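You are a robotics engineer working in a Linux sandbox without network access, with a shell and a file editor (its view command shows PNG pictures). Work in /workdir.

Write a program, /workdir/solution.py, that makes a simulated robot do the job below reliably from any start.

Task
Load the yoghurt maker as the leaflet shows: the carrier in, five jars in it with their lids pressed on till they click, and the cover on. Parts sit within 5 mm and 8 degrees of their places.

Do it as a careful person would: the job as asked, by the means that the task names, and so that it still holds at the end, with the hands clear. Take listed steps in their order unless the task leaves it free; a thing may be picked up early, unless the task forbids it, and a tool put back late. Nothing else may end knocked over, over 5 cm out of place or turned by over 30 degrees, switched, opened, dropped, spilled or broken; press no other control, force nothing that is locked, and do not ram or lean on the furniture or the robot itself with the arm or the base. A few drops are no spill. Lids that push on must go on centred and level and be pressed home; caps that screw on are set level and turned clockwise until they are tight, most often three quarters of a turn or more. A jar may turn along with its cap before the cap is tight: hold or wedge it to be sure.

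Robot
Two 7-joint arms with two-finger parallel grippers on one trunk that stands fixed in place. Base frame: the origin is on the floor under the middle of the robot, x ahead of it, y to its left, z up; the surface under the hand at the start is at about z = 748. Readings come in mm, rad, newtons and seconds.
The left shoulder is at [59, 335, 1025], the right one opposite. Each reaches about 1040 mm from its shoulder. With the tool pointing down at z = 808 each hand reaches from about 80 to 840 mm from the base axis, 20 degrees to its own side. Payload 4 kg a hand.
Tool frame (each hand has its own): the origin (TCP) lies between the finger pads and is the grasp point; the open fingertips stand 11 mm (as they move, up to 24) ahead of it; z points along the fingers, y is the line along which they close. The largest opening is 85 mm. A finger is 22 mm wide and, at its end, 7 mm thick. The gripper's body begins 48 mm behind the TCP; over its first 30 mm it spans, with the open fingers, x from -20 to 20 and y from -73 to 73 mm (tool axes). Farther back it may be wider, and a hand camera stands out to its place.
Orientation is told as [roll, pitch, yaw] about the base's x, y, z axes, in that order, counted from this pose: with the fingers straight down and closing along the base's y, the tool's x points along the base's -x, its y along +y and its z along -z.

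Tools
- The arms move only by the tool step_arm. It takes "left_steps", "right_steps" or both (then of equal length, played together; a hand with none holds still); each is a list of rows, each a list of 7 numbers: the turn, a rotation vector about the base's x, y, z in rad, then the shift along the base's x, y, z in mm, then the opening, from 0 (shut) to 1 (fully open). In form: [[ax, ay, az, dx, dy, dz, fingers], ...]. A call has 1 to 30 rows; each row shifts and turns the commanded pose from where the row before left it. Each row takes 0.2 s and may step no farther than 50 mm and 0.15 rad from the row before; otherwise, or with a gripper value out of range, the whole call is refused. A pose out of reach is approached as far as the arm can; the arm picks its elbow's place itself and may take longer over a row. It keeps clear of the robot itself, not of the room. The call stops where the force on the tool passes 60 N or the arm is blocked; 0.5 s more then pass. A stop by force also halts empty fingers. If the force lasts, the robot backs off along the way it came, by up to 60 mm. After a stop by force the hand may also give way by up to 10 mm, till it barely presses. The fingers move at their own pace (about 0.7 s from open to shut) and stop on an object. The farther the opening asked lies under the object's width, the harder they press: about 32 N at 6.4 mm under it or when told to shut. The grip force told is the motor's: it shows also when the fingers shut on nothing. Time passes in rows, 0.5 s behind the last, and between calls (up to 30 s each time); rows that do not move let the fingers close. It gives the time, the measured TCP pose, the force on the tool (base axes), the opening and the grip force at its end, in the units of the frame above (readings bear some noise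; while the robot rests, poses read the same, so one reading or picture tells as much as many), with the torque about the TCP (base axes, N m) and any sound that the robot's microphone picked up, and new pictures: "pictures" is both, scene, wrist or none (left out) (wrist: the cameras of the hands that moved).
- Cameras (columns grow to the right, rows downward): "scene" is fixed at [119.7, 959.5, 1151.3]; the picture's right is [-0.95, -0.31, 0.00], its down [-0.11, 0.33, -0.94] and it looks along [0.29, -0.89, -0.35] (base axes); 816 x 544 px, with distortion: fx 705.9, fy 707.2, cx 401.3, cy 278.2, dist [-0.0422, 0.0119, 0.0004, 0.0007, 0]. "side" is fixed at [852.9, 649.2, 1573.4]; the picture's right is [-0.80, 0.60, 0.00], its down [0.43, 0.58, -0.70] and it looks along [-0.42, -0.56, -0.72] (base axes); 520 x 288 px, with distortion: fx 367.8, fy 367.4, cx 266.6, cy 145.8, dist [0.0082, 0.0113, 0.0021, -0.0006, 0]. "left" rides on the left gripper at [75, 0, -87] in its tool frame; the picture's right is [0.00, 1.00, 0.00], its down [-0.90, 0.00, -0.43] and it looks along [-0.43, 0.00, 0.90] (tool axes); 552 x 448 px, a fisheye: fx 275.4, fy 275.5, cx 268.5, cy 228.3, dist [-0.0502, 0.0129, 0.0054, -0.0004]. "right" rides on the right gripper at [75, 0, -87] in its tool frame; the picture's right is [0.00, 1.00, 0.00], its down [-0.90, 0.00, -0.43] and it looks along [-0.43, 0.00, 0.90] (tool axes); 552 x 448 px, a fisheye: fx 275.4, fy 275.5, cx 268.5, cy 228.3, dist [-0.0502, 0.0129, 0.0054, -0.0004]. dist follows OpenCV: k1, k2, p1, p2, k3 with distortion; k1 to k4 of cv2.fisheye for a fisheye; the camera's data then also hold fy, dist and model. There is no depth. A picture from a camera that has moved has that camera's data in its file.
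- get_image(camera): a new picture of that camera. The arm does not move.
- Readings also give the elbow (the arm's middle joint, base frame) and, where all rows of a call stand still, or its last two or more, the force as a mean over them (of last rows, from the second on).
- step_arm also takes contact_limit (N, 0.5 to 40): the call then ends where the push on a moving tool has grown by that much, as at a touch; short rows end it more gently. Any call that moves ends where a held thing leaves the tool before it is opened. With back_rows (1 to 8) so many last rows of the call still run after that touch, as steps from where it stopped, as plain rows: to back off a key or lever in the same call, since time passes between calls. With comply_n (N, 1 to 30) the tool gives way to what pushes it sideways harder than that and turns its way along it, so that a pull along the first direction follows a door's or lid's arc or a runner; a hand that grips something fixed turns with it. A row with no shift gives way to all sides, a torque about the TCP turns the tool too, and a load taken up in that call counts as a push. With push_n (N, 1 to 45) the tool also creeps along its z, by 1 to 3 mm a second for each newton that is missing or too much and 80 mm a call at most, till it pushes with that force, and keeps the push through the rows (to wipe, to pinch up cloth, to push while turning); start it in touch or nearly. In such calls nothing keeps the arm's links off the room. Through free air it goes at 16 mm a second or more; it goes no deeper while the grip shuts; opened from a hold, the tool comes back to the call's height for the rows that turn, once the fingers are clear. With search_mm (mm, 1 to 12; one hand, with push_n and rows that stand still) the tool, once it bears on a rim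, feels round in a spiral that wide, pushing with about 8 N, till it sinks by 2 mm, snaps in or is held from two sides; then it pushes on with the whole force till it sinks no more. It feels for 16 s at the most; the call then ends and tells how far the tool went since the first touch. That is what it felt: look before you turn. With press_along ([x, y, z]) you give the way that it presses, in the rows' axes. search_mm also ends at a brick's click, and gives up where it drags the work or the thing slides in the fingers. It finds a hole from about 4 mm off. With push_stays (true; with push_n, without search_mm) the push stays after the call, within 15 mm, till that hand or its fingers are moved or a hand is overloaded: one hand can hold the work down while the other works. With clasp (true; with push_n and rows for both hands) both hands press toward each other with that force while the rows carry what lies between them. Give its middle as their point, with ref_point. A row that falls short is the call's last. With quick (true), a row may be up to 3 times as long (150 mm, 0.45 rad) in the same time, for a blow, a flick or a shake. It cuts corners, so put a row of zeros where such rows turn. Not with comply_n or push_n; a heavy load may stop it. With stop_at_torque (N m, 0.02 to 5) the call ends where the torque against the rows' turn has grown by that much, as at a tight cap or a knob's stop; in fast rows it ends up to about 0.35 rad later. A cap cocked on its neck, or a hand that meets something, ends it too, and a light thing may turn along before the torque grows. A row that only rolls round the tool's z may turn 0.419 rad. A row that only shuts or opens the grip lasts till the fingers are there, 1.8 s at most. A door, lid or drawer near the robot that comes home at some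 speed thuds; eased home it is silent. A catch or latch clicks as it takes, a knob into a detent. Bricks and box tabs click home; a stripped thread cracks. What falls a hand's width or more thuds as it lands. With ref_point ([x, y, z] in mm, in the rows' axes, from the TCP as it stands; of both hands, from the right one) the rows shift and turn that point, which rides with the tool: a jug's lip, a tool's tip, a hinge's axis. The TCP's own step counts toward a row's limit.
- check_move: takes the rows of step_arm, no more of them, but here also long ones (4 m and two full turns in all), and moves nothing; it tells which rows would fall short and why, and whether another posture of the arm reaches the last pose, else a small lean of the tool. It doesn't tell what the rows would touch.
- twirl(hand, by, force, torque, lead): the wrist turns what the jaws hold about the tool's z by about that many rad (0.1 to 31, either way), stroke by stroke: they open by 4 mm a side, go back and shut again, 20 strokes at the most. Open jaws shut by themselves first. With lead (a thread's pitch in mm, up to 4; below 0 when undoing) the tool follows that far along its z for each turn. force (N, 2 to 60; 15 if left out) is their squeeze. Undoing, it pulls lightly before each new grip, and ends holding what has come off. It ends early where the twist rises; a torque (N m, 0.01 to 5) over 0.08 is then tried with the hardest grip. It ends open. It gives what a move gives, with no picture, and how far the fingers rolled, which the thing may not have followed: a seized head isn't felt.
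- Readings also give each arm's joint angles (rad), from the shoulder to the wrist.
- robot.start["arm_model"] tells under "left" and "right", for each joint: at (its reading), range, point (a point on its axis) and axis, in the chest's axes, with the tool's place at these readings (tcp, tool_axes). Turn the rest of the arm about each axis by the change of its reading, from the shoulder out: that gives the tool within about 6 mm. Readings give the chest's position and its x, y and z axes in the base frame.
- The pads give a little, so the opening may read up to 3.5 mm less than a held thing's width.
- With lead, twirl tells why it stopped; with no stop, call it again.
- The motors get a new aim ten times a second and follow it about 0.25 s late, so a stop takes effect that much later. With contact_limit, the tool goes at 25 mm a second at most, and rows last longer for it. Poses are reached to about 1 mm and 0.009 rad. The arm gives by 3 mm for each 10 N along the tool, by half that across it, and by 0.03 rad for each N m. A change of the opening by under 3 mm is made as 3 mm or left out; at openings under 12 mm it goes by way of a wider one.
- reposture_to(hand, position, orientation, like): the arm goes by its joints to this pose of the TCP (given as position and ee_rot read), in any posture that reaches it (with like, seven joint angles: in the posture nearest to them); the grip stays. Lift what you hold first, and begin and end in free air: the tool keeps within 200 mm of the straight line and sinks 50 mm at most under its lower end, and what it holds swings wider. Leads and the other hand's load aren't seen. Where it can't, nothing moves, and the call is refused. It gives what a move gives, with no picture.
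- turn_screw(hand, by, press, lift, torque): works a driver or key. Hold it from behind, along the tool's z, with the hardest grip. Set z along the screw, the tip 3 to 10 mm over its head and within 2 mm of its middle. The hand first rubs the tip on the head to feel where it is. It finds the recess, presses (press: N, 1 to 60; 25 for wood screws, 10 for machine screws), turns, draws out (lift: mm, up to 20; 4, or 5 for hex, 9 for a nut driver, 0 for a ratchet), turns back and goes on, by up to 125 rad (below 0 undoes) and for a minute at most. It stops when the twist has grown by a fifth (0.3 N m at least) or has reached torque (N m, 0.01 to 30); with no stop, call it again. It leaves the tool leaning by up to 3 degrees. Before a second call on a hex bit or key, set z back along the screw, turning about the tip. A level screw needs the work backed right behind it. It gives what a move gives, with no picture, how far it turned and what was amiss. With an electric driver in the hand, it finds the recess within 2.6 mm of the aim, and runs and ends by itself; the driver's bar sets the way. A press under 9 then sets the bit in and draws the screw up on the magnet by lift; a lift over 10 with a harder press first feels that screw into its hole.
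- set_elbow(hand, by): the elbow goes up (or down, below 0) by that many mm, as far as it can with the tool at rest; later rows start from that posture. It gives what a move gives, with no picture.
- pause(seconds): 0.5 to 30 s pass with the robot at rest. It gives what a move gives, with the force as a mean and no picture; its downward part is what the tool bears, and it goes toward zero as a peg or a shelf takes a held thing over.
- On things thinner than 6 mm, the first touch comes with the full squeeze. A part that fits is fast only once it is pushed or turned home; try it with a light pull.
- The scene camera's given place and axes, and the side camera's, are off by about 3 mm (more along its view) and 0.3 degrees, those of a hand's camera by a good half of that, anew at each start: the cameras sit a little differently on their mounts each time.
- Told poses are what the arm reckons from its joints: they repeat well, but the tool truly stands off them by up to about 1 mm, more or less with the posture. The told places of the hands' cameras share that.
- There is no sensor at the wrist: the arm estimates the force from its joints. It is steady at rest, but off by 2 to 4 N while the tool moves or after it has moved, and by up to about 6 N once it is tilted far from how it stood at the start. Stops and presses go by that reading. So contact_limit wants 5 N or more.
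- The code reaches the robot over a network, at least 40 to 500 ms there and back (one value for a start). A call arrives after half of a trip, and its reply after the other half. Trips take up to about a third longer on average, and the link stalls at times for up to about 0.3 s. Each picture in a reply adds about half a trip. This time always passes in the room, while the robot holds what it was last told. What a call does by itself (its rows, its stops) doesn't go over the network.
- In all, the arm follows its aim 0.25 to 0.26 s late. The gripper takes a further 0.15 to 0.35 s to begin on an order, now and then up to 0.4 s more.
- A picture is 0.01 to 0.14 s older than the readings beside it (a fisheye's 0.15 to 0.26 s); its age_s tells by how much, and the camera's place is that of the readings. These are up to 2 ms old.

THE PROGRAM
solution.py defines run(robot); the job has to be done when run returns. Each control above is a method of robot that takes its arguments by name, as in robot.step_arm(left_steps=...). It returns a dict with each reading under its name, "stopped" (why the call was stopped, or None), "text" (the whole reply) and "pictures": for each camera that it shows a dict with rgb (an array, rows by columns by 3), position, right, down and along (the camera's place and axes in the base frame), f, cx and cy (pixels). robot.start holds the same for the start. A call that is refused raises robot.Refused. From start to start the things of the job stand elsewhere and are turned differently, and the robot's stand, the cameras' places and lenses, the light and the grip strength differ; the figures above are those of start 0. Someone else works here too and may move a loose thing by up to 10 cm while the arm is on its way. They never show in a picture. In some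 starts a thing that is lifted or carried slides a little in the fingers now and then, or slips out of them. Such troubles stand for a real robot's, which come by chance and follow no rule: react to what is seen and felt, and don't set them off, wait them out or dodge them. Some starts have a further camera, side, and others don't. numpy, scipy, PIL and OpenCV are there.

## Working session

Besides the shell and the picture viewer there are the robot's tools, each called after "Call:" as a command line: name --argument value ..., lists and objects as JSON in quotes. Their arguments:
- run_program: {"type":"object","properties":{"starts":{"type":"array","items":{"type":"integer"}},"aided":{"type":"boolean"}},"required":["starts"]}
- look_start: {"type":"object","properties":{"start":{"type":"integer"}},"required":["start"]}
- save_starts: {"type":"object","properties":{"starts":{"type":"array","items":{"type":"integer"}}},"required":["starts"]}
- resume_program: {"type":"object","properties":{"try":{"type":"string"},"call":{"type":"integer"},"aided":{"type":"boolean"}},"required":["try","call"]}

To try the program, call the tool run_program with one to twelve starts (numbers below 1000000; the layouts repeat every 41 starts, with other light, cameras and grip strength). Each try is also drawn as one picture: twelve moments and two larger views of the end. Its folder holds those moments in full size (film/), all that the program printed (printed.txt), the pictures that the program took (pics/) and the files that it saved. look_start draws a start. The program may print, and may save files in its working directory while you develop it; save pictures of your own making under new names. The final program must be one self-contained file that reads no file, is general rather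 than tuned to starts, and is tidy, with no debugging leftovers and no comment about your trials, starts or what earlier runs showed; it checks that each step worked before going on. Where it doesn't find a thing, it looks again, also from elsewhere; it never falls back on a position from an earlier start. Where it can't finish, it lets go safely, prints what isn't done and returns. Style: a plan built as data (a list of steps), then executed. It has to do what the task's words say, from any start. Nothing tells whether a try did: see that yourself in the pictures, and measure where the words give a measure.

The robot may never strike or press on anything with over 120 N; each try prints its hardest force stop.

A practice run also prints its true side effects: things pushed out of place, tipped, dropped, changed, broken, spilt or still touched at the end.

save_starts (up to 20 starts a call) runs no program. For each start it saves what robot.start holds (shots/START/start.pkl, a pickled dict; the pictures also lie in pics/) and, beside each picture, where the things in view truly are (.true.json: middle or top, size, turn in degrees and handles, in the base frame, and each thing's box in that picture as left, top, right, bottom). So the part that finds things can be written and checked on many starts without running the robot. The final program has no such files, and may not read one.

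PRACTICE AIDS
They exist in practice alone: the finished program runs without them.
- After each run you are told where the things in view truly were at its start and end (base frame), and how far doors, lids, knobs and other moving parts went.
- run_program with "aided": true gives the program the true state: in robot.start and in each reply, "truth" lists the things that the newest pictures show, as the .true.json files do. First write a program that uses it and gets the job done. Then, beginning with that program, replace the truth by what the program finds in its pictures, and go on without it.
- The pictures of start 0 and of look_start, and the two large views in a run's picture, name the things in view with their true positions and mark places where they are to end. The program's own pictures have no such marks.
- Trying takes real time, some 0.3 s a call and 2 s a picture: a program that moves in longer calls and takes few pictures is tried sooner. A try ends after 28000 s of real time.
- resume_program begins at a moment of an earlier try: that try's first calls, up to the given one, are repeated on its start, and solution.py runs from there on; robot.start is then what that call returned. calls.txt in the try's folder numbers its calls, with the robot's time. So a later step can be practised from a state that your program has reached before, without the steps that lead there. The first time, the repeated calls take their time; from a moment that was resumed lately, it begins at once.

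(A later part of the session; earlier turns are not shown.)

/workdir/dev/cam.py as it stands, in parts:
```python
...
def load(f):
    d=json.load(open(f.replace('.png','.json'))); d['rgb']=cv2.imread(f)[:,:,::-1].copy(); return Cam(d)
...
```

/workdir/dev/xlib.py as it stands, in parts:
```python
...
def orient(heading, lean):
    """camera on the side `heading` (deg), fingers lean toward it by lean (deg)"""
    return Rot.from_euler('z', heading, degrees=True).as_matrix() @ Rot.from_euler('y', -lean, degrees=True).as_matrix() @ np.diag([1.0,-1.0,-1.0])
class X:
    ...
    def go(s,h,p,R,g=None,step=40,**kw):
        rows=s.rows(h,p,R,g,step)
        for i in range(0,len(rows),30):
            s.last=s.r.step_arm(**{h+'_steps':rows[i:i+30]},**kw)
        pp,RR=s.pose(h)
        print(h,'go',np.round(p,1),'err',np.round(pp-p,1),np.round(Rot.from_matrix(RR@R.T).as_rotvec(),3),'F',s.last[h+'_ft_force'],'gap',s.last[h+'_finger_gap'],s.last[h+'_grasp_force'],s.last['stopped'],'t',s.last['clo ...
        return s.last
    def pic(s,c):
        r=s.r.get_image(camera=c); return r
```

```bash
cd /workdir; sed -e 's/"[a-z]* joints allow a turn[^"]*",\? \?//' -e 's/stopped in row \([0-9]*\) ([a-z]* hand): the force on the tool changed by as much as was asked; the commanded pose now lies on the row.s line, as far along as the tool got/CONTACT\1/g' runs/006_start26/printed.txt | grep -v 'TEXT \[\]' > /tmp/p.txt; sed -n 5,48p /tmp/p.txt | cut -c1-200; echo ...; grep -n "right go" /tmp/p.txt | sed -n 16,18p | cut -c1-20;  sed -n 66,140p /tmp/p.txt | cut -c1-200
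```

```text
right go [ 610. -279.  890.] err [ 0.1  0.4 -0.1] [-0.001 -0.001  0.006] F [0.9, 1.7, 0.6] gap 51.1 0.0 None t 14.6
right go [ 610. -279.  806.] err [ 0.2 -0.2  0.2] [-0.001 -0.002 -0.006] F [0.0, 2.8, 0.1] gap 51.1 0.2 None t 16.4
right go [ 610. -279.  806.] err [-0.3  0.1 -0.2] [-0.001 -0.001  0.005] F [0.1, 3.1, -0.7] gap 51.1 0.0 None t 17.3
right go [ 610. -279.  806.] err [ 0.5 -0.2 -0.1] [ 0.001  0.003 -0.003] F [-0.3, 2.5, -0.3] gap 51.1 0.1 None t 18.1
right go [ 610. -279.  806.] err [ 0.2 -0.1 -0.1] [ 0.001  0.003 -0.003] F [-0.7, 2.6, -0.5] gap 51.1 0.3 None t 19.0
right grip 0 19.6 28.1 [0.1, 1.3, -0.5] [609.4, -278.8, 806.1] 21.3
right go [ 610. -279.  910.] err [-0.1  0.   0. ] [ 0.001 -0.002  0.003] F [-0.3, 1.7, -1.9] gap 19.6 27.8 None t 23.3
   TRUE carrier [611.0, -278.0, 889.0] 0.0 0 [863.0, 915.0]
right go [605.  37. 910.] err [ 0.5 -0.2 -0.6] [-0.004 -0.002  0.   ] F [0.7, 1.3, -3.1] gap 19.6 27.4 None t 26.9
right go [605.  37. 875.] err [-0.3  0.4  0.8] [ 0.005 -0.002  0.003] F [-0.9, 2.0, -1.7] gap 19.6 27.8 None t 27.9
right go [605.  37. 875.] err [-0.8 -0.3 -0.4] [-0.002  0.001 -0.006] F [1.1, 1.0, -1.1] gap 19.6 27.6 None t 28.8
   TRUE carrier [605.0, 37.0, 854.0] -21.0 0 [828.0, 880.0]
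right go [605.  37. 830.] err [ 1.4  0.4 18.2] [ 0.005 -0.002  0.003] F [-0.9, 1.9, -0.6] gap 19.6 27.8 CONTACT8 t 31.5
   TEXT ["CONTACT8"]
   TRUE carrier [606.0, 38.0, 827.0] -20.0 0 [802.0, 852.0]
right grip 0.5 42.4 0.1 [-0.9, 2.0, -0.6] [605.5, 36.7, 848.0] 33.2
right go [605.5  36.7 918. ] err [ 0.1  0.2 -0.4] [-0.004 -0.002  0.002] F [-0.5, 1.0, 0.3] gap 42.4 0.1 None t 34.5
   TRUE carrier [606.0, 37.0, 827.0] -20.0 0 [802.0, 852.0]
right go [ 450 -300 1000] err [-1.2 -0.4 -0.1] [ 0.005  0.002 -0.002] F [0.2, 1.0, -0.1] gap 85.2 0.1 None t 37.6
left go [432. 419. 890.] err [ 0.4 -0.6  0.7] [-0.003  0.001 -0.007] F [-1.4, -2.0, 0.9] gap 76.3 0.0 None t 39.9
left go [432. 419. 815.] err [-0.7  0.8 -0.6] [0.003 0.002 0.004] F [-1.9, 0.2, 1.2] gap 76.3 0.0 None t 41.8
left go [432. 419. 815.] err [-0.1 -0.5 -0.3] [0.004 0.    0.004] F [-2.6, 0.3, -0.8] gap 76.3 0.1 None t 42.7
left grip 0 54.0 27.6 [-1.9, 0.4, -0.4] [432.2, 419.0, 815.4] 44.8
left go [432. 419. 930.] err [0.3 0.1 0.1] [ 0.003 -0.001 -0.003] F [-3.0, -0.5, -4.0] gap 54.0 28.0 None t 46.6
   TRUE jar [432.0, 419.0, 909.0] -14.0 0 [874.0, 943.0]
left go [656.4  71.7 930. ] err [ 0.5  0.1 -0.3] [ 0.    -0.006  0.001] F [-2.3, 0.0, -2.5] gap 54.0 27.0 None t 50.4
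left go [656.4  71.7 875. ] err [ 0.3 -0.4  0.3] [ 0.    -0.004 -0.001] F [-4.1, 0.0, -1.4] gap 54.0 27.8 None t 52.0
left go [656.4  71.7 875. ] err [-1.4  0.5 -0.4] [ 0.003  0.006 -0.002] F [-2.0, -0.7, -1.9] gap 54.0 27.7 None t 52.9
   TRUE jar [655.0, 72.0, 854.0] 21.0 0 [819.0, 888.0]
left go [656.4  71.7 815. ] err [ 0.1  0.2 22.5] [-0.008 -0.001 -0.   ] F [-2.0, 0.4, 0.0] gap 54.0 27.6 CONTACT10 t 55.9
   TEXT ["CONTACT10"]
   TRUE jar [657.0, 72.0, 816.0] 21.0 0 [782.0, 850.0]
left grip 0.8 68.4 0.1 [-2.1, 0.6, -1.8] [656.0, 72.0, 837.8] 57.5
left go [656.   72.  937.8] err [ 0.4  0.1 -0.1] [ 0.003  0.001 -0.001] F [-1.7, 0.9, -2.6] gap 68.4 0.2 None t 59.0
   TRUE jar [657.0, 72.0, 816.0] 21.0 0 [782.0, 850.0]
left go [432. 338. 890.] err [-0.3 -0.6 -0.2] [0.001 0.003 0.003] F [-1.1, -2.5, -0.5] gap 77.2 0.1 None t 61.9
left go [432. 338. 815.] err [ 1.  -0.3 -0.1] [ 0.003 -0.002  0.004] F [-3.6, -2.2, 1.3] gap 77.2 0.0 None t 63.5
left go [432. 338. 815.] err [-0.3  0.  -0.2] [-0.004  0.    -0.004] F [-0.7, -0.6, -0.5] gap 77.2 0.1 None t 64.4
left grip 0 53.5 27.1 [-0.1, -0.8, 0.7] [431.7, 338.5, 814.9] 66.7
left go [432. 338. 930.] err [0.  0.3 0.2] [-0.002 -0.001 -0.002] F [-2.8, 1.6, -2.2] gap 53.5 28.1 None t 68.3
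   TRUE jar [433.0, 337.0, 909.0] 23.0 0 [875.0, 943.0]
left go [653.9  -1.2 930. ] err [-0.8  1.1  0.4] [0.005 0.003 0.001] F [-2.5, 0.2, -3.6] gap 53.5 27.6 None t 72.9
left go [653.9  -1.2 875. ] err [ 0.1 -0.8 -0.9] [-0.004  0.001  0.001] F [-0.4, -0.1, -2.7] gap 53.5 27.3 None t 75.2
left go [653.9  -1.2 875. ] err [ 0.9 -0.3  0.9] [ 0.004 -0.002  0.002] F [-1.8, 0.8, -2.8] gap 53.5 27.1 None t 76.1
...
105:right go [394. -
106:right go [394. -
108:right go [394. -
left go [587.9  96.6 815. ] err [ 0.8 -0.2 22.7] [-0.003  0.003 -0.004] F [-2.5, 0.1, -0.9] gap 53.5 28.0 CONTACT10 t 99.4
   TEXT ["CONTACT10"]
   TRUE jar [589.0, 96.0, 816.0] -55.0 0 [782.0, 850.0]
left grip 0.8 68.0 0.0 [-3.2, 0.2, 0.1] [588.0, 96.5, 837.8] 101.0
left go [588.   96.5 937.8] err [0.  0.1 0.4] [-0.004  0.001 -0.004] F [-2.9, 0.2, -2.2] gap 68.0 0.1 None t 102.5
   TRUE jar [589.0, 96.0, 816.0] -55.0 0 [782.0, 850.0]
left go [423. 135. 890.] err [-0.3  0.5 -0.3] [ 0.003 -0.005 -0.002] F [-0.9, -0.7, 0.5] gap 76.8 0.0 None t 104.4
left go [423. 135. 815.] err [ 0.4 -1.2 -0.4] [-0.001  0.002 -0.001] F [-3.3, 0.4, -0.1] gap 76.8 0.0 None t 106.0
left go [423. 135. 815.] err [-0.3  0.6 -0.2] [ 0.    -0.001  0.009] F [-1.9, -0.1, 1.7] gap 76.8 0.0 None t 107.0
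left grip 0 53.5 27.6 [-2.7, -0.5, 1.6] [422.9, 135.6, 815.0] 109.1
left go [423. 135. 930.] err [0.  0.4 0.5] [ 0.003 -0.003  0.003] F [-2.0, 0.3, -4.7] gap 53.5 27.9 None t 110.8
   TRUE jar [423.0, 134.0, 909.0] -90.0 0 [875.0, 943.0]
left go [583.8 -21.3 930. ] err [ 0.2 -0.9 -0.5] [-0.001  0.    -0.006] F [-2.4, 2.4, -3.0] gap 53.5 27.5 None t 113.4
left go [583.8 -21.3 875. ] err [-0.4  0.1 -0.5] [0.002 0.003 0.002] F [-1.5, -0.7, -2.3] gap 53.5 27.2 None t 114.9
left go [583.8 -21.3 875. ] err [-0.6  0.3 -0.1] [-0.002 -0.004  0.002] F [-1.1, 0.4, -2.8] gap 53.5 27.6 None t 115.8
   TRUE jar [654.0, -2.0, 816.0] 58.0 0 [782.0, 850.0]
left go [583.8 -21.3 815. ] err [ 0.7  0.3 22.1] [-0.002 -0.004  0.002] F [-1.0, -0.9, -2.1] gap 53.5 26.8 CONTACT10 t 118.8
   TEXT ["CONTACT10"]
   TRUE jar [586.0, -21.0, 816.0] -55.0 0 [782.0, 850.0]
left grip 0.8 68.0 0.0 [-1.2, 1.3, -0.3] [583.9, -21.1, 837.5] 120.4
left go [583.9 -21.1 937.5] err [-0.2  1.  -0.2] [-0.001 -0.001 -0.005] F [-1.9, -1.2, -0.1] gap 68.0 0.0 None t 121.9
   TRUE jar [585.0, -21.0, 816.0] -55.0 0 [782.0, 850.0]
left go [424.  52. 890.] err [0.5 0.1 0. ] [-0.006 -0.004 -0.   ] F [-1.9, 1.6, -0.5] gap 76.8 0.0 None t 124.0
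left go [424.  52. 815.] err [-0.3 -1.4 -1.4] [ 0.006  0.001 -0.001] F [-1.5, 0.9, 1.0] gap 76.8 0.1 None t 125.8
left go [424.  52. 815.] err [0.8 1.3 0.8] [-0.002 -0.001 -0.   ] F [-2.7, -0.2, -0.5] gap 76.8 0.1 None t 126.6
left grip 0 0.0 22.4 [-1.4, -1.3, -1.6] [424.6, 52.6, 816.1] 128.6
left go [424.  52. 930.] err [ 0.   0.1 -0.4] [-0.003 -0.002 -0.   ] F [-1.3, -0.5, -2.3] gap 0.0 22.6 None t 130.3
   TRUE jar [415.0, 139.0, 794.0] -89.0 0 [760.0, 828.0]
left go [543.   39.2 930. ] err [ 0.2  0.1 -0.2] [0.008 0.002 0.006] F [-3.2, 0.2, -0.5] gap 0.0 23.0 None t 132.4
left go [543.   39.2 875. ] err [-0.2 -0.5  0.7] [-0.001  0.002  0.003] F [-2.2, -0.7, -1.3] gap 0.0 22.4 None t 134.0
left go [543.   39.2 875. ] err [-0.1  0.8 -1. ] [-0.001  0.002 -0.006] F [-2.9, 0.5, -0.2] gap 0.0 22.7 None t 134.8
   TRUE jar [589.0, 96.0, 816.0] -55.0 0 [782.0, 850.0]
left go [543.   39.2 815. ] err [-0.7 -1.1  0.1] [-0.004  0.001  0.003] F [-2.4, -0.3, 1.4] gap 0.0 22.6 None t 138.2
   TRUE jar [589.0, 96.0, 816.0] -55.0 0 [782.0, 850.0]
left grip 0.8 68.4 0.7 [-4.7, -0.3, 4.7] [541.7, 36.2, 818.5] 140.8
left go [541.7  36.2 918.5] err [ 1.4  2.4 -2.9] [ 0.005 -0.     0.003] F [-1.2, 1.1, -2.6] gap 68.0 0.1 None t 142.8
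   TRUE jar [580.0, -16.0, 816.0] -56.0 0 [782.0, 850.0]
left go [ 450  350 1000] err [-0.9  0.   0.5] [-0.002  0.002  0.002] F [-2.5, 0.4, -0.1] gap 85.2 0.1 None t 145.8
right go [394. -31. 860.] err [ 0.9 -0.8  0.2] [ 0.002  0.001 -0.003] F [-1.1, 0.8, 1.0] gap 77.2 0.0 None t 148.9
right go [394. -31. 783.] err [-1.1  1.3 -0.6] [-0.    -0.001 -0.001] F [-0.7, 1.2, 1.5] gap 77.2 0.0 None t 150.8
right go [394. -31. 783.] err [ 0.1 -0.5 -0.5] [-0.001 -0.003 -0.002] F [0.1, 1.7, 0.6] gap 77.2 0.0 None t 152.4
right grip 0 56.9 27.8 [-0.6, 2.0, 0.3] [394.1, -31.6, 782.8] 154.5
right go [394. -31. 930.] err [-0.4 -0.2  0.3] [ 0.001  0.001 -0.005] F [0.3, 0.8, -0.5] gap 56.9 27.9 None t 156.4
   TRUE lid [394.0, -30.0, 915.0] 145.0 0 [907.0, 922.0]
right go [657.  71. 940.] err [ 0.2 -0.4 -0.9] [-0.001  0.002  0.003] F [0.3, 0.6, -0.8] gap 56.9 27.9 None t 159.3
right go [657.  71. 882.] err [ 0.  -0.1  1.1] [ 0.005  0.    -0.004] F [0.1, 1.1, 0.3] gap 56.9 27.4 None t 160.9
right go [657.  71. 882.] err [-0.3  0.3  0. ] [-0.004  0.004  0.005] F [0.3, 1.6, -0.2] gap 56.9 27.7 None t 161.8
   TRUE lid [657.0, 72.0, 866.0] 110.0 0 [858.0, 874.0]
right go [657.  71. 850.] err [ 0.1 -0.1 14.3] [-0.004 -0.     0.004] F [-0.5, 3.1, 0.9] gap 56.9 26.9 CONTACT9 t 164.6
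   TEXT ["CONTACT9"]
   TRUE lid [658.0, 72.0, 849.0] 110.0 0 [841.0, 856.0]
[657.2, 71.0, 864.3] [-1.1, 2.7, 2.9] None
[657.3, 71.0, 864.2] [-1.9, 2.1, 5.2] None
[657.5, 71.1, 864.2] [-2.8, 1.5, 7.5] None
[657.9, 71.7, 864.2] [-3.5, 0.9, 9.4] None
[657.9, 71.7, 864.1] [-2.8, 1.3, 11.2] None
[658.0, 71.8, 864.1] [-3.4, 0.8, 13.4] None
[658.2, 71.9, 864.0] [-4.0, 0.4, 15.4] None
[658.3, 72.2, 863.9] [-5.0, -0.2, 17.8] None
   TRUE lid [659.0, 72.0, 849.0] 110.0 0 [841.0, 856.0]
right grip 0.8 68.0 0.0 [-0.3, 3.6, -0.5] [658.0, 72.0, 864.1] 176.0
right go [658.   72.  944.1] err [ -1.   -1.  -16.5] [-0.     0.007 -0.004] F [-2.2, 1.3, -2.2] gap 68.0 0.0 None t 177.6
   TRUE lid [659.0, 72.0, 849.0] 110.0 0 [841.0, 856.0]
right go [ 427. -113.  860.] err [-0.4  0.2  0.2] [-0.001 -0.002 -0.   ] F [-1.3, 0.6, 0.5] gap 76.8 0.1 None t 180.4
right go [ 427. -113.  783.] err [ 0.1 -0.2 -0.1] [-0.002  0.001  0.   ] F [0.1, 1.2, -1.7] gap 76.8 0.0 None t 182.2
right go [ 427. -113.  783.] err [-0.1 -0.2 -0.1] [-0.002  0.001 -0.002] F [0.2, 1.3, -2.1] gap 76.8 0.0 None t 183.0
right grip 0 56.4 28.0 [0.2, 1.5, -1.9] [426.9, -113.3, 783.0] 185.1
right go [ 427. -113.  930.] err [-1.1 -0.3  1. ] [-0.002  0.001 -0.002] F [0.7, 1.5, -0.3] gap 56.4 27.4 None t 187.0
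   TRUE lid [426.0, -113.0, 915.0] -89.0 0 [908.0, 923.0]
right go [653.  -2. 940.] err [ 0.6  1.7 -2. ] [ 0.    -0.     0.005] F [-0.3, 2.2, -0.5] gap 56.4 27.5 None t 189.8
right go [653.  -2. 882.] err [ 0.  -1.2  1.3] [ 0.002  0.001 -0.003] F [0.3, 2.3, -0.5] gap 56.4 27.7 None t 191.4
right go [653.  -2. 882.] err [ 0.  -0.6 -0.6] [ 0.001  0.002 -0.003] F [0.7, 2.2, -1.0] gap 56.4 27.4 None t 192.3
   TRUE lid [653.0, -3.0, 866.0] -124.0 0 [858.0, 873.0]
right go [653.  -2. 850.] err [ 0.2  0.4 14.4] [-0.001 -0.003  0.003] F [-0.9, 3.3, 0.9] gap 56.4 27.7 CONTACT8 t 194.9
   TEXT ["CONTACT8"]
```

View /workdir/runs/006_start26/film.png

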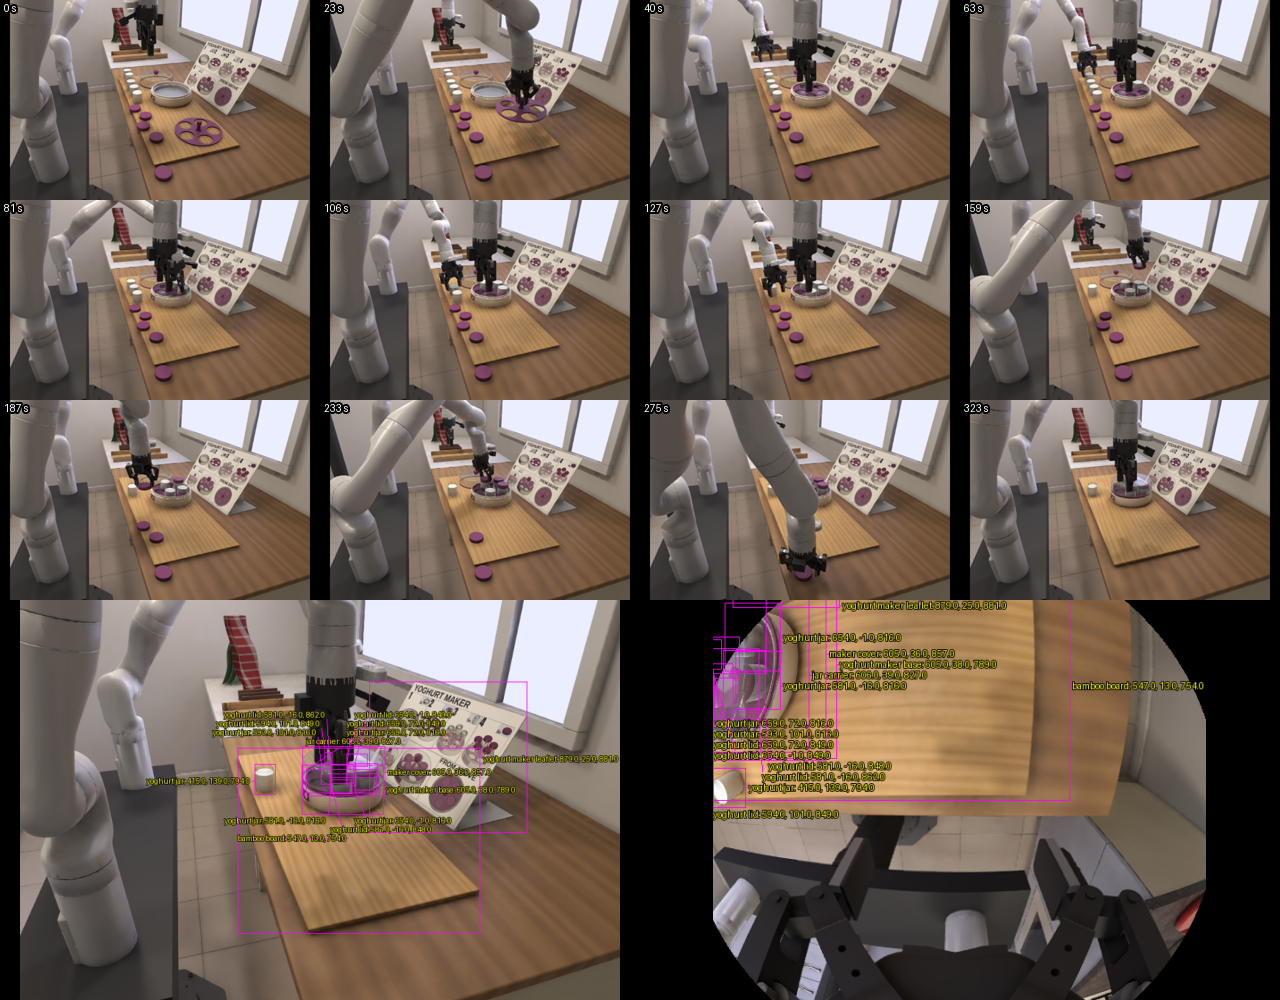

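```bash
cd /workdir; grep -n -i -E "click|sound|thud" /tmp/p.txt | head; sed -n 141,215p /tmp/p.txt | cut -c1-160 | grep -E "^\[|TRUE lid"; cat > dev/mont.py <<'E'
import sys,pickle,cv2,numpy as np
def mont(ims,names,cols,out,scale=1):
    ims=[cv2.resize(np.ascontiguousarray(i[:,:,::-1]),None,fx=scale,fy=scale,interpolation=cv2.INTER_AREA if scale<1 else cv2.INTER_CUBIC) for i in ims]
    for im,n in zip(ims,names): cv2.putText(im,str(n),(5,18),0,0.55,(0,255,255),1,cv2.LINE_AA)
    while len(ims)%cols: ims.append(ims[0]*0)
    cv2.imwrite(out,np.vstack([np.hstack(ims[i:i+cols]) for i in range(0,len(ims),cols)]))
E
python3 - <<'E'
import sys; sys.path.insert(0,'dev')
from mont import *
L=pickle.load(open('runs/006_start26/log.pkl','rb'))
print([(i,l[0]) for i,l in enumerate(L)])
idx=[1,4,6,14,15,18,19,20,42,45,46,47,49,len(L)-6,len(L)-3,len(L)-2]
mont([L[i][2]['rgb'] for i in idx],[f'{i} {L[i][0]}' for i in idx],4,'v/a.png',0.85)
E
```

```text
   TRUE lid [653.0, -1.0, 849.0] -124.0 0 [841.0, 856.0]
[653.4, -1.5, 864.4] [-1.4, 2.9, 2.9] None
[653.5, -1.4, 864.3] [-2.4, 2.3, 5.5] None
[653.9, -1.0, 864.2] [-3.1, 2.0, 8.0] None
[653.8, -1.0, 864.1] [-2.4, 2.3, 9.9] None
[653.9, -1.0, 864.1] [-3.2, 1.8, 12.3] None
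[654.1, -0.9, 864.0] [-4.1, 1.3, 14.6] None
[654.4, -0.8, 863.8] [-4.9, 0.9, 16.9] None
[654.6, -0.5, 863.3] [-5.4, 0.7, 17.7] None
   TRUE lid [654.0, -1.0, 848.0] -123.0 0 [841.0, 856.0]
   TRUE lid [654.0, -1.0, 849.0] -123.0 0 [841.0, 856.0]
   TRUE lid [398.0, -189.0, 914.0] 87.0 0 [906.0, 921.0]
   TRUE lid [593.0, 101.0, 867.0] 52.0 1 [859.0, 874.0]
   TRUE lid [594.0, 101.0, 849.0] 52.0 0 [841.0, 857.0]
[593.7, 100.7, 864.8] [-0.1, 1.9, 3.3] None
[593.7, 100.8, 864.8] [-0.9, 1.2, 5.9] None
[593.7, 100.8, 864.7] [-0.9, 1.6, 7.9] None
[593.7, 100.9, 864.7] [-1.6, 1.0, 10.2] None
[593.8, 100.9, 864.6] [-1.6, 0.2, 13.2] None
[594.0, 101.1, 864.4] [-2.4, -0.4, 15.4] None
[594.1, 101.2, 864.3] [-3.4, -1.3, 17.9] None
[594.4, 101.3, 863.9] [-3.8, -1.9, 19.7] None
   TRUE lid [594.0, 101.0, 848.0] 52.0 0 [841.0, 856.0]
   TRUE lid [594.0, 101.0, 849.0] 52.0 0 [841.0, 856.0]
   TRUE lid [428.0, -279.0, 915.0] -89.0 0 [907.0, 922.0]
   TRUE lid [581.0, -16.0, 866.0] -124.0 1 [858.0, 874.0]
   TRUE lid [580.0, -16.0, 849.0] -124.0 0 [841.0, 856.0]
[580.5, -15.7, 864.7] [-0.1, 1.0, 1.6] None
[580.8, -15.4, 864.6] [-0.8, 0.6, 4.1] None
[580.8, -15.4, 864.6] [-0.2, 0.7, 6.6] None
[580.9, -15.3, 864.5] [-0.9, 0.2, 9.4] None
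[581.1, -15.3, 864.5] [-1.9, -0.4, 12.2] None
[581.3, -15.2, 864.3] [-2.7, -1.1, 15.0] None
[581.9, -15.1, 863.5] [-3.0, -0.9, 16.4] None
[581.3, -15.7, 862.5] [-2.3, -1.7, 18.6] None
   TRUE lid [581.0, -16.0, 848.0] -123.0 0 [840.0, 855.0]
   TRUE lid [581.0, -16.0, 848.0] -123.0 0 [840.0, 855.0]
   TRUE lid [401.0, -448.0, 903.0] -39.0 0 [895.0, 911.0]
   TRUE lid [581.0, -16.0, 848.0] -123.0 0 [840.0, 855.0]
[(0, 'carrier pre'), (1, 'carrier at'), (2, 'carrier grip'), (3, 'carrier up'), (4, 'carrier over'), (5, 'carrier down'), (6, 'carrier in'), (7, 'jar pre'), (8, 'jar at'), (9, 'jar up'), (10, 'jar high'), (11, 'jar over'), (12, 'jar down'), (13, 'jar in'), (14, 'jar pre'), (15, 'jar at'), (16, 'jar up'), (17, 'jar high'), (18, 'jar over'), (19, 'jar down'), (20, 'jar in'), (21, 'jar pre'), (22, 'jar at'), (23, 'jar up'), (24, 'jar high'), (25, 'jar over'), (26, 'jar down'), (27, 'jar in'), (28, 'jar pre'), (29, 'jar at'), (30, 'jar up'), (31, 'jar high'), (32, 'jar over'), (33, 'jar down'), (34, 'jar in'), (35, 'jar pre'), (36, 'jar at'), (37, 'jar up'), (38, 'jar high'), (39, 'jar over'), (40, 'jar down'), (41, 'jar in'), (42, 'lid pre'), (43, 'lid at'), (44, 'lid up'), (45, 'lid high'), (46, 'lid over'), (47, 'lid touch'), (48, 'lid down'), (49, 'lid in'), (50, 'lid pre'), (51, 'lid at'), (52, 'lid up'), (53, 'lid high'), (54, 'lid over'), (55, 'lid touch'), (56, 'lid down'), (57, 'lid in'), (58, 'lid pre'), (59, 'lid at'), (60, 'lid up'), (61, 'lid high'), (62, 'lid over'), (63, 'lid touch'), (64, 'lid down'), (65, 'lid in'), (66, 'lid pre'), (67, 'lid at'), (68, 'lid up'), (69, 'lid high'), (70, 'lid over'), (71, 'lid touch'), (72, 'lid down'), (73, 'lid in'), (74, 'lid pre'), (75, 'lid at'), (76, 'lid up'), (77, 'lid high'), (78, 'lid over'), (79, 'lid touch'),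 (80, 'lid down'), (81, 'lid in'), (82, 'cover pre'), (83, 'cover at'), (84, 'cover up'), (85, 'cover high'), (86, 'cover over'), (87, 'cover down'), (88, 'cover on')]
```

View /workdir/v/a.png

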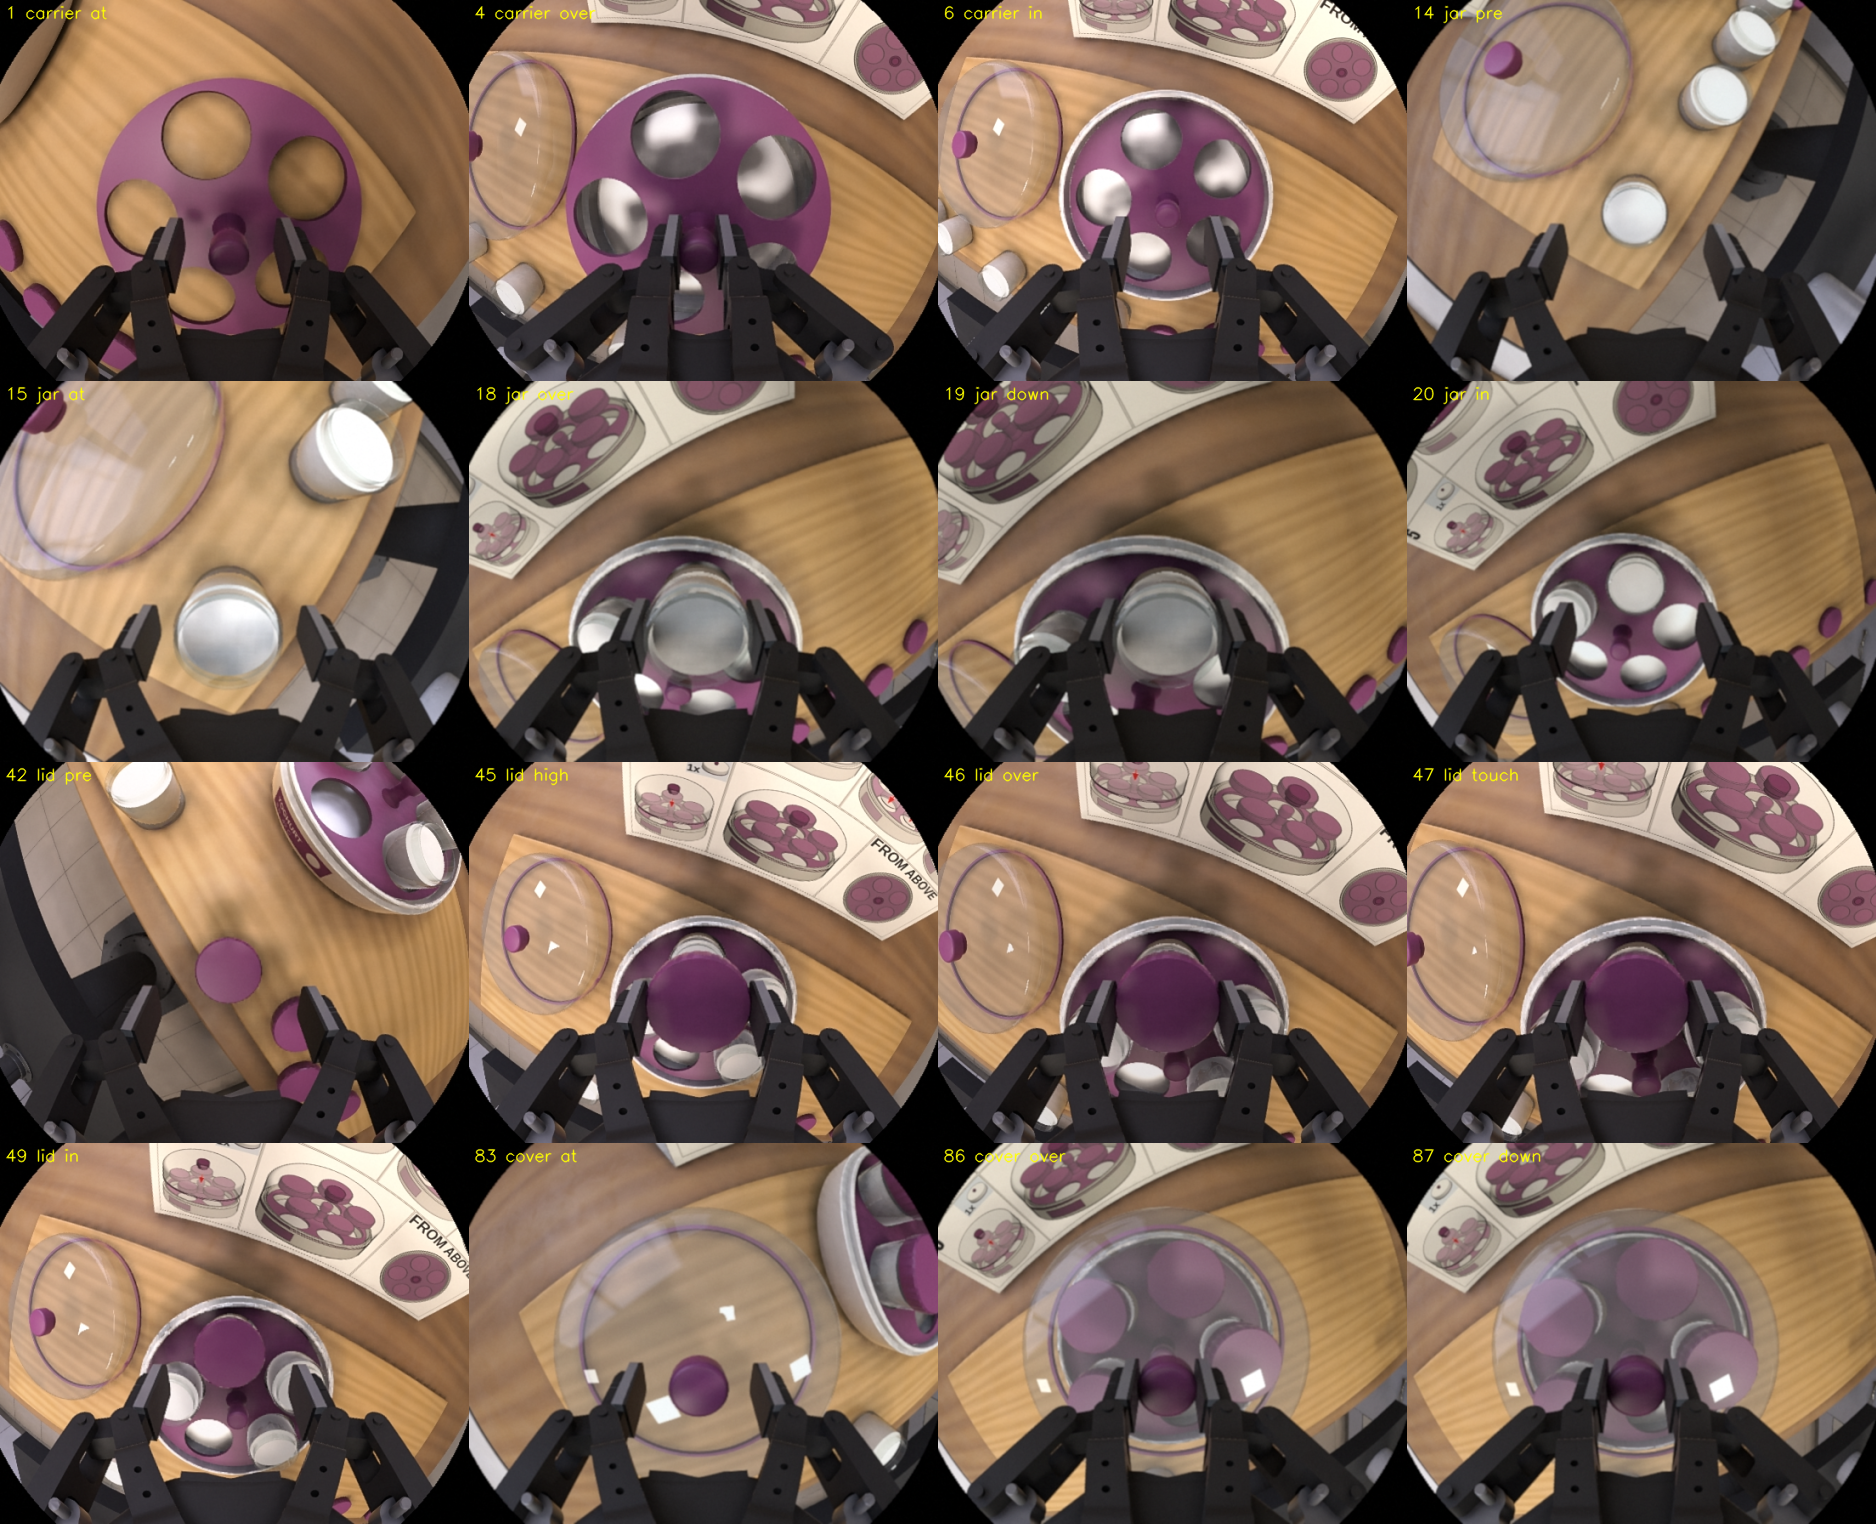

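```bash
cd /workdir; head -3 runs/006_start26/calls.txt | cut -c1-250; awk 'NR>=245 && NR<=256' runs/006_start26/calls.txt | cut -c1-160; grep -n " 27[0-9]\.[0-9] s" runs/006_start26/calls.txt | cut -c1-120 | head -20
```

```text
1 3.0 s step_arm
2 6.1 s step_arm
3 9.2 s step_arm
245 295.1 s step_arm
246 296.2 s step_arm
247 297.3 s step_arm
248 297.5 s get_image
249 299.4 s step_arm
250 300.9 s step_arm
251 301.1 s get_image
252 304.2 s step_arm
253 306.1 s step_arm
254 306.3 s get_image
255 307.6 s step_arm
256 308.5 s step_arm
225:225 273.1 s step_arm
226:226 273.3 s get_image
227:227 274.9 s step_arm
228:228 275.8 s step_arm
229:229 276.0 s get_image
230:230 277.9 s step_arm
231:231 279.8 s step_arm
```

```bash
cd /workdir; cat > dev/e3.py <<'E'
def run(robot):
    x=X(robot); Z=np.array([0,0,1.]); h='right'
    def rep(tag):
        r=x.last; print(tag,r[h+'_position'],r[h+'_ft_force'],r[h+'_finger_gap'],r['clock'],[l for l in r['text'].split('\n') if not l.startswith(('left_','right_','chest','clock','right joints'))],[k for k in r if 'sound' in k or 'heard' in k])
    def show(near):
        T=x.pic(h)['truth']; print([(t['name'][-3:],t['centre'],t['tilt'],t['foot_top_z']) for t in T if np.linalg.norm(np.array(t['centre'][:2])-near[:2])<15])
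    for J,lean,mode in (([659,72,856],15,0),([654,-1,856],30,1),([594,101,856],0,2)):
        J=np.array(J,float); R=orient(25,lean)
        tip=R@np.array([0,0,24.])+R@np.array([-11.,0,0])*(lean>0)
        x.go(h,J+Z*90,R,0); x.go(h,J-tip+Z*8,R); 
        x.go(h,J-tip-Z*8,R,step=4,contact_limit=6); rep('touch'); show(J)
        if mode==0:
            for f in (12,16,20,24,28,32,36,40):
                x.last=robot.step_arm(right_steps=[[0]*7]*5,push_n=f,press_along=[0,0,-1]); rep(f'push {f}')
                if 'click' in x.last['text']: break
        elif mode==1:
            for k in range(16):
                x.last=robot.step_arm(right_steps=[[0,0,0,0,0,-2,0],[0]*7]); rep('step')
                if 'click' in x.last['text'] or x.last['right_ft_force'][2]>40: break
        else:
            x.last=robot.step_arm(right_steps=[[0]*7]*10,push_n=35,press_along=[0,0,-1]); rep('push35')
        show(J)
        x.last=robot.step_arm(right_steps=[[0,0,0,0,0,15,0]]*3); rep('up'); show(J)
        x.go(h,J-tip+Z*8,R); x.go(h,J-tip-Z*8,R,step=4,contact_limit=6); rep('touch2')
        x.last=robot.step_arm(right_steps=[[0,0,0,0,0,15,0]]*3); rep('up')
E
cat dev/xlib.py dev/e3.py > solution.py
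```

```text
(no output)
```

Call:
resume_program --try "runs/006_start26" --call 224 --aided true

```text
start 26: the program ran to its end; ended at 337 s after 55 calls; force stops 0; side effects: none; picture: runs/007_start26/film.png
truly, at the start (base frame, mm): yoghurt maker base middle [605.0, 37.0, 789.0], turned -92.0 degrees; jar carrier middle [610.0, -279.0, 785.0], turned 0.0 degrees; yoghurt jar middle [432.0, 419.0, 794.0], turned -14.0 degrees; yoghurt jar middle [432.0, 338.0, 794.0], turned 23.0 degrees; yoghurt jar middle [422.0, 218.0, 794.0], turned -89.0 degrees; yoghurt jar middle [423.0, 135.0, 794.0], turned -89.0 degrees; yoghurt jar middle [424.0, 52.0, 794.0], turned -89.0 degrees; maker cover middle [593.0, 279.0, 801.0], turned -89.0 degrees; yoghurt lid middle [394.0, -31.0, 767.0], turned 145.0 degrees; yoghurt lid middle [427.0, -113.0, 767.0], turned -89.0 degrees; yoghurt lid middle [399.0, -189.0, 767.0], turned 87.0 degrees; yoghurt lid middle [429.0, -279.0, 767.0], turned -89.0 degrees; yoghurt lid middle [402.0, -448.0, 755.0], turned -39.0 degrees; bamboo board middle [547.0, 13.0, 754.0], turned -89.0 degrees
truly, at the end (base frame, mm): yoghurt maker base middle [605.0, 38.0, 789.0], turned -93.0 degrees; jar carrier middle [606.0, 40.0, 827.0], turned -23.0 degrees; yoghurt jar middle [661.0, 73.0, 816.0], turned 21.0 degrees; yoghurt jar middle [654.0, -1.0, 816.0], turned 58.0 degrees; yoghurt jar middle [593.0, 101.0, 816.0], turned -61.0 degrees; yoghurt jar middle [584.0, -18.0, 816.0], turned -50.0 degrees; yoghurt jar middle [415.0, 139.0, 794.0], turned -89.0 degrees; maker cover middle [593.0, 279.0, 801.0], turned -89.0 degrees; yoghurt lid middle [661.0, 73.0, 848.0], turned 110.0 degrees; yoghurt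 lid middle [654.0, -1.0, 848.0], turned -123.0 degrees; yoghurt lid middle [593.0, 101.0, 848.0], turned 53.0 degrees; yoghurt lid middle [584.0, -18.0, 848.0], turned -117.0 degrees; yoghurt lid middle [402.0, -448.0, 755.0], turned -39.0 degrees; bamboo board middle [547.0, 13.0, 754.0], turned -89.0 degrees; yoghurt maker leaflet middle [879.0, 25.0, 881.0], turned -84.0 degrees
 [651.8  -2.  890.3] err [-0.2  0.4  0.7] [ 0.002  0.003 -0.002] F [0.3, 1.8, 0.2] gap 0.0 21.4 None t 319.8
right go [651.8  -2.  874.3] err [ 0.6 -0.5  7.2] [ 0.003 -0.002 -0.003] F [-1.5, 2.9, -0.6] gap 0.0 21.7 stopped in row 5 (right hand): the force on the tool changed by as much as was asked; the commanded pose now lies on the row's line, as far along as the tool got t 321.7
touch2 [652.4, -2.5, 881.5] [-1.5, 2.9, -0.6] 0.0 321.7 ["stopped in row 5 (right hand): the force on the tool changed by as much as was asked; the commanded pose now lies on the row's line, as far along as the tool got"] []
up [651.8, -1.9, 926.8] [-0.7, 0.7, -1.2] 0.0 323.0 [] []
right go [594. 101. 946.] err [-0.2 -0.1 -0.1] [ 0.    -0.005  0.002] F [-0.2, 1.5, 0.4] gap 0.0 21.7 None t 325.0
right go [594. 101. 888.] err [ 0.3 -0.3  0.5] [0.001 0.003 0.001] F [0.0, 1.3, 0.0] gap 0.0 22.0 None t 326.1
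right go [594. 101. 872.] err [0.3 0.2 8.3] [-0.001  0.002  0.001] F [0.5, 1.6, 1.7] gap 0.0 17.8 stopped in row 5 (right hand): the force on the tool changed by as much as was asked; the commanded pose now lies on the row's line, as far along as the tool got t 327.8
touch [594.3, 101.2, 880.3] [0.5, 1.6, 1.7] 0.0 327.8 ["stopped in row 5 (right hand): the force on the tool changed by as much as was asked; the commanded pose now lies on the row's line, as far along as the tool got"] []
[('jar', [592.0, 100.0, 816.0], 0, [782.0, 850.0]), ('lid', [592.0, 100.0, 849.0], 0, [841.0, 856.0])]
push35 [595.2, 101.8, 878.8] [-6.2, -4.6, 35.5] 0.0 330.7 ['heard: snap'] ['heard']
[('jar', [593.0, 101.0, 816.0], 0, [782.0, 850.0]), ('lid', [593.0, 101.0, 847.0], 0, [840.0, 855.0])]
up [594.1, 100.9, 895.4] [1.8, 0.8, -2.1] 0.0 332.3 [] []
[('jar', [593.0, 101.0, 816.0], 0, [782.0, 850.0]), ('lid', [593.0, 101.0, 848.0], 0, [840.0, 855.0])]
right go [594. 101. 888.] err [ 0.2 -0.1  0.3] [0.001 0.003 0.001] F [-0.2, 0.5, -2.3] gap 0.0 21.1 None t 333.5
right go [594. 101. 872.] err [0.4 0.1 6.9] [-0.003 -0.005  0.002] F [0.8, 1.0, 0.7] gap 0.0 21.5 stopped in row 5 (right hand): the force on the tool changed by as much as was asked; the commanded pose now lies on the row's line, as far along as the tool got t 335.3
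touch2 [594.4, 101.1, 878.9] [0.8, 1.0, 0.7] 0.0 335.3 ["stopped in row 5 (right hand): the force on the tool changed by as much as was asked; the commanded pose now lies on the row's line, as far along as the tool got"] []
up [593.9, 100.9, 923.8] [-1.6, 1.4, -1.2] 0.0 336.6 [] []
```

```bash
cd /workdir; cat > dev/p.sh <<'E'
sed -e 's/stopped in row \([0-9]*\) ([a-z]* hand): the force on the tool changed by as much as was asked; the commanded pose now lies on the row.s line, as far along as the tool got/CONTACT\1/g' $1/printed.txt
E
sh dev/p.sh runs/007_start26 | head -42 | cut -c1-200
```

```text
right go [659.  72. 946.] err [-0.5 -0.1 -0.8] [0.007 0.001 0.002] F [-0.8, 1.5, -0.8] gap 0.0 21.7 None t 271.9
right go [663.   73.9 890. ] err [0.4 0.3 0.2] [-0.002  0.003 -0.007] F [-0.2, 1.6, 1.0] gap 0.0 21.8 None t 272.9
right go [663.   73.9 874. ] err [0.3 0.2 8.5] [-0.002  0.003  0.001] F [0.1, -0.8, 1.1] gap 0.0 18.3 CONTACT5 t 274.8
touch [663.3, 74.1, 882.5] [0.1, -0.8, 1.1] 0.0 274.8 ["CONTACT5"] []
[('jar', [659.0, 72.0, 816.0], 0, [782.0, 850.0]), ('lid', [659.0, 72.0, 849.0], 0, [841.0, 856.0])]
push 12 [663.5, 74.3, 882.3] [-2.9, -2.4, 11.5] 0.0 276.8 [] []
push 16 [664.1, 74.5, 882.1] [-4.5, -3.7, 16.0] 0.0 278.5 [] []
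push 20 [664.0, 74.3, 881.0] [-5.3, -4.9, 19.4] 0.0 280.2 ['heard: snap'] ['heard']
push 24 [664.0, 74.2, 880.9] [-6.1, -5.5, 23.5] 0.0 281.9 [] []
push 28 [664.2, 74.3, 880.9] [-7.5, -6.6, 28.1] 0.0 283.6 [] []
push 32 [664.4, 74.4, 880.9] [-8.8, -7.5, 31.5] 0.0 285.3 [] []
push 36 [664.4, 74.6, 881.0] [-10.7, -8.9, 36.1] 0.0 287.0 [] []
push 40 [664.6, 74.8, 881.0] [-12.5, -10.3, 40.6] 0.0 288.6 [] []
[('jar', [661.0, 73.0, 816.0], 1, [782.0, 850.0]), ('lid', [661.0, 73.0, 848.0], 1, [840.0, 856.0])]
up [662.5, 73.6, 889.6] [-0.5, -0.5, -0.4] 0.0 290.2 [] []
[('jar', [660.0, 72.0, 816.0], 0, [782.0, 850.0]), ('lid', [660.0, 72.0, 848.0], 0, [840.0, 855.0])]
right go [663.   73.9 890. ] err [0.3 0.5 0.8] [-0.006 -0.001  0.002] F [0.2, 1.0, 0.5] gap 0.0 21.5 None t 291.4
right go [663.   73.9 874. ] err [ 0.7 -0.1  7.3] [ 0.004 -0.004  0.002] F [0.4, 1.8, 0.3] gap 0.0 22.4 CONTACT5 t 293.4
touch2 [663.7, 73.8, 881.3] [0.4, 1.8, 0.3] 0.0 293.4 ["CONTACT5"] []
up [663.0, 74.3, 926.2] [1.7, 2.6, -0.1] 0.0 294.7 [] []
right go [654.  -1. 946.] err [0.2 0.1 0. ] [-0.001 -0.006  0.   ] F [0.2, 1.5, -2.7] gap 0.0 21.8 None t 296.0
right go [651.8  -2.  890.3] err [0.4 0.1 0.5] [ 0.003  0.001 -0.002] F [-2.0, 0.5, -0.3] gap 0.0 22.0 None t 297.1
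right go [651.8  -2.  874.3] err [ 0.5 -0.6  8. ] [ 0.002  0.003 -0.002] F [-1.4, -0.1, -0.7] gap 0.0 19.6 CONTACT5 t 298.8
touch [652.3, -2.6, 882.3] [-1.4, -0.1, -0.7] 0.0 298.8 ["CONTACT5"] []
[('jar', [654.0, -1.0, 816.0], 0, [782.0, 850.0]), ('lid', [654.0, -1.0, 849.0], 0, [841.0, 856.0])]
step [652.2, -3.0, 882.3] [-1.9, -0.1, 1.7] 0.0 300.4 [] []
step [652.4, -2.9, 882.2] [-2.7, -0.5, 4.1] 0.0 301.5 [] []
step [652.4, -2.8, 882.1] [-2.9, -0.8, 6.4] 0.0 302.6 [] []
step [652.5, -2.7, 882.1] [-4.2, -0.4, 8.6] 0.0 303.6 [] []
step [652.6, -2.7, 882.0] [-4.1, -1.0, 11.0] 0.0 304.7 [] []
step [652.7, -2.5, 882.0] [-4.7, -1.4, 13.4] 0.0 305.8 [] []
step [652.8, -2.3, 881.9] [-5.5, -2.1, 15.6] 0.0 306.9 [] []
step [653.1, -2.0, 881.7] [-6.1, -2.6, 17.6] 0.0 308.0 [] []
step [652.6, -2.0, 881.3] [-7.7, -3.4, 19.8] 0.0 309.1 ['heard: snap'] ['heard']
step [652.6, -2.0, 881.2] [-8.0, -3.9, 22.2] 0.0 310.4 [] []
step [652.8, -1.9, 881.2] [-8.9, -4.5, 24.8] 0.0 311.5 [] []
step [653.1, -1.7, 881.2] [-9.8, -5.0, 26.8] 0.0 312.6 [] []
step [653.5, -1.7, 880.9] [-10.2, -4.5, 29.0] 0.0 313.6 [] []
step [653.8, -1.4, 880.7] [-8.4, -3.3, 28.5] 0.0 314.7 [] []
step [654.3, -0.9, 881.0] [-10.3, -4.3, 32.7] 0.0 315.8 [] []
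step [654.6, -0.7, 881.0] [-11.6, -5.3, 34.9] 0.0 316.9 [] []
[('jar', [657.0, 1.0, 816.0], 0, [782.0, 850.0]), ('lid', [657.0, 1.0, 848.0], 1, [840.0, 855.0])]
```

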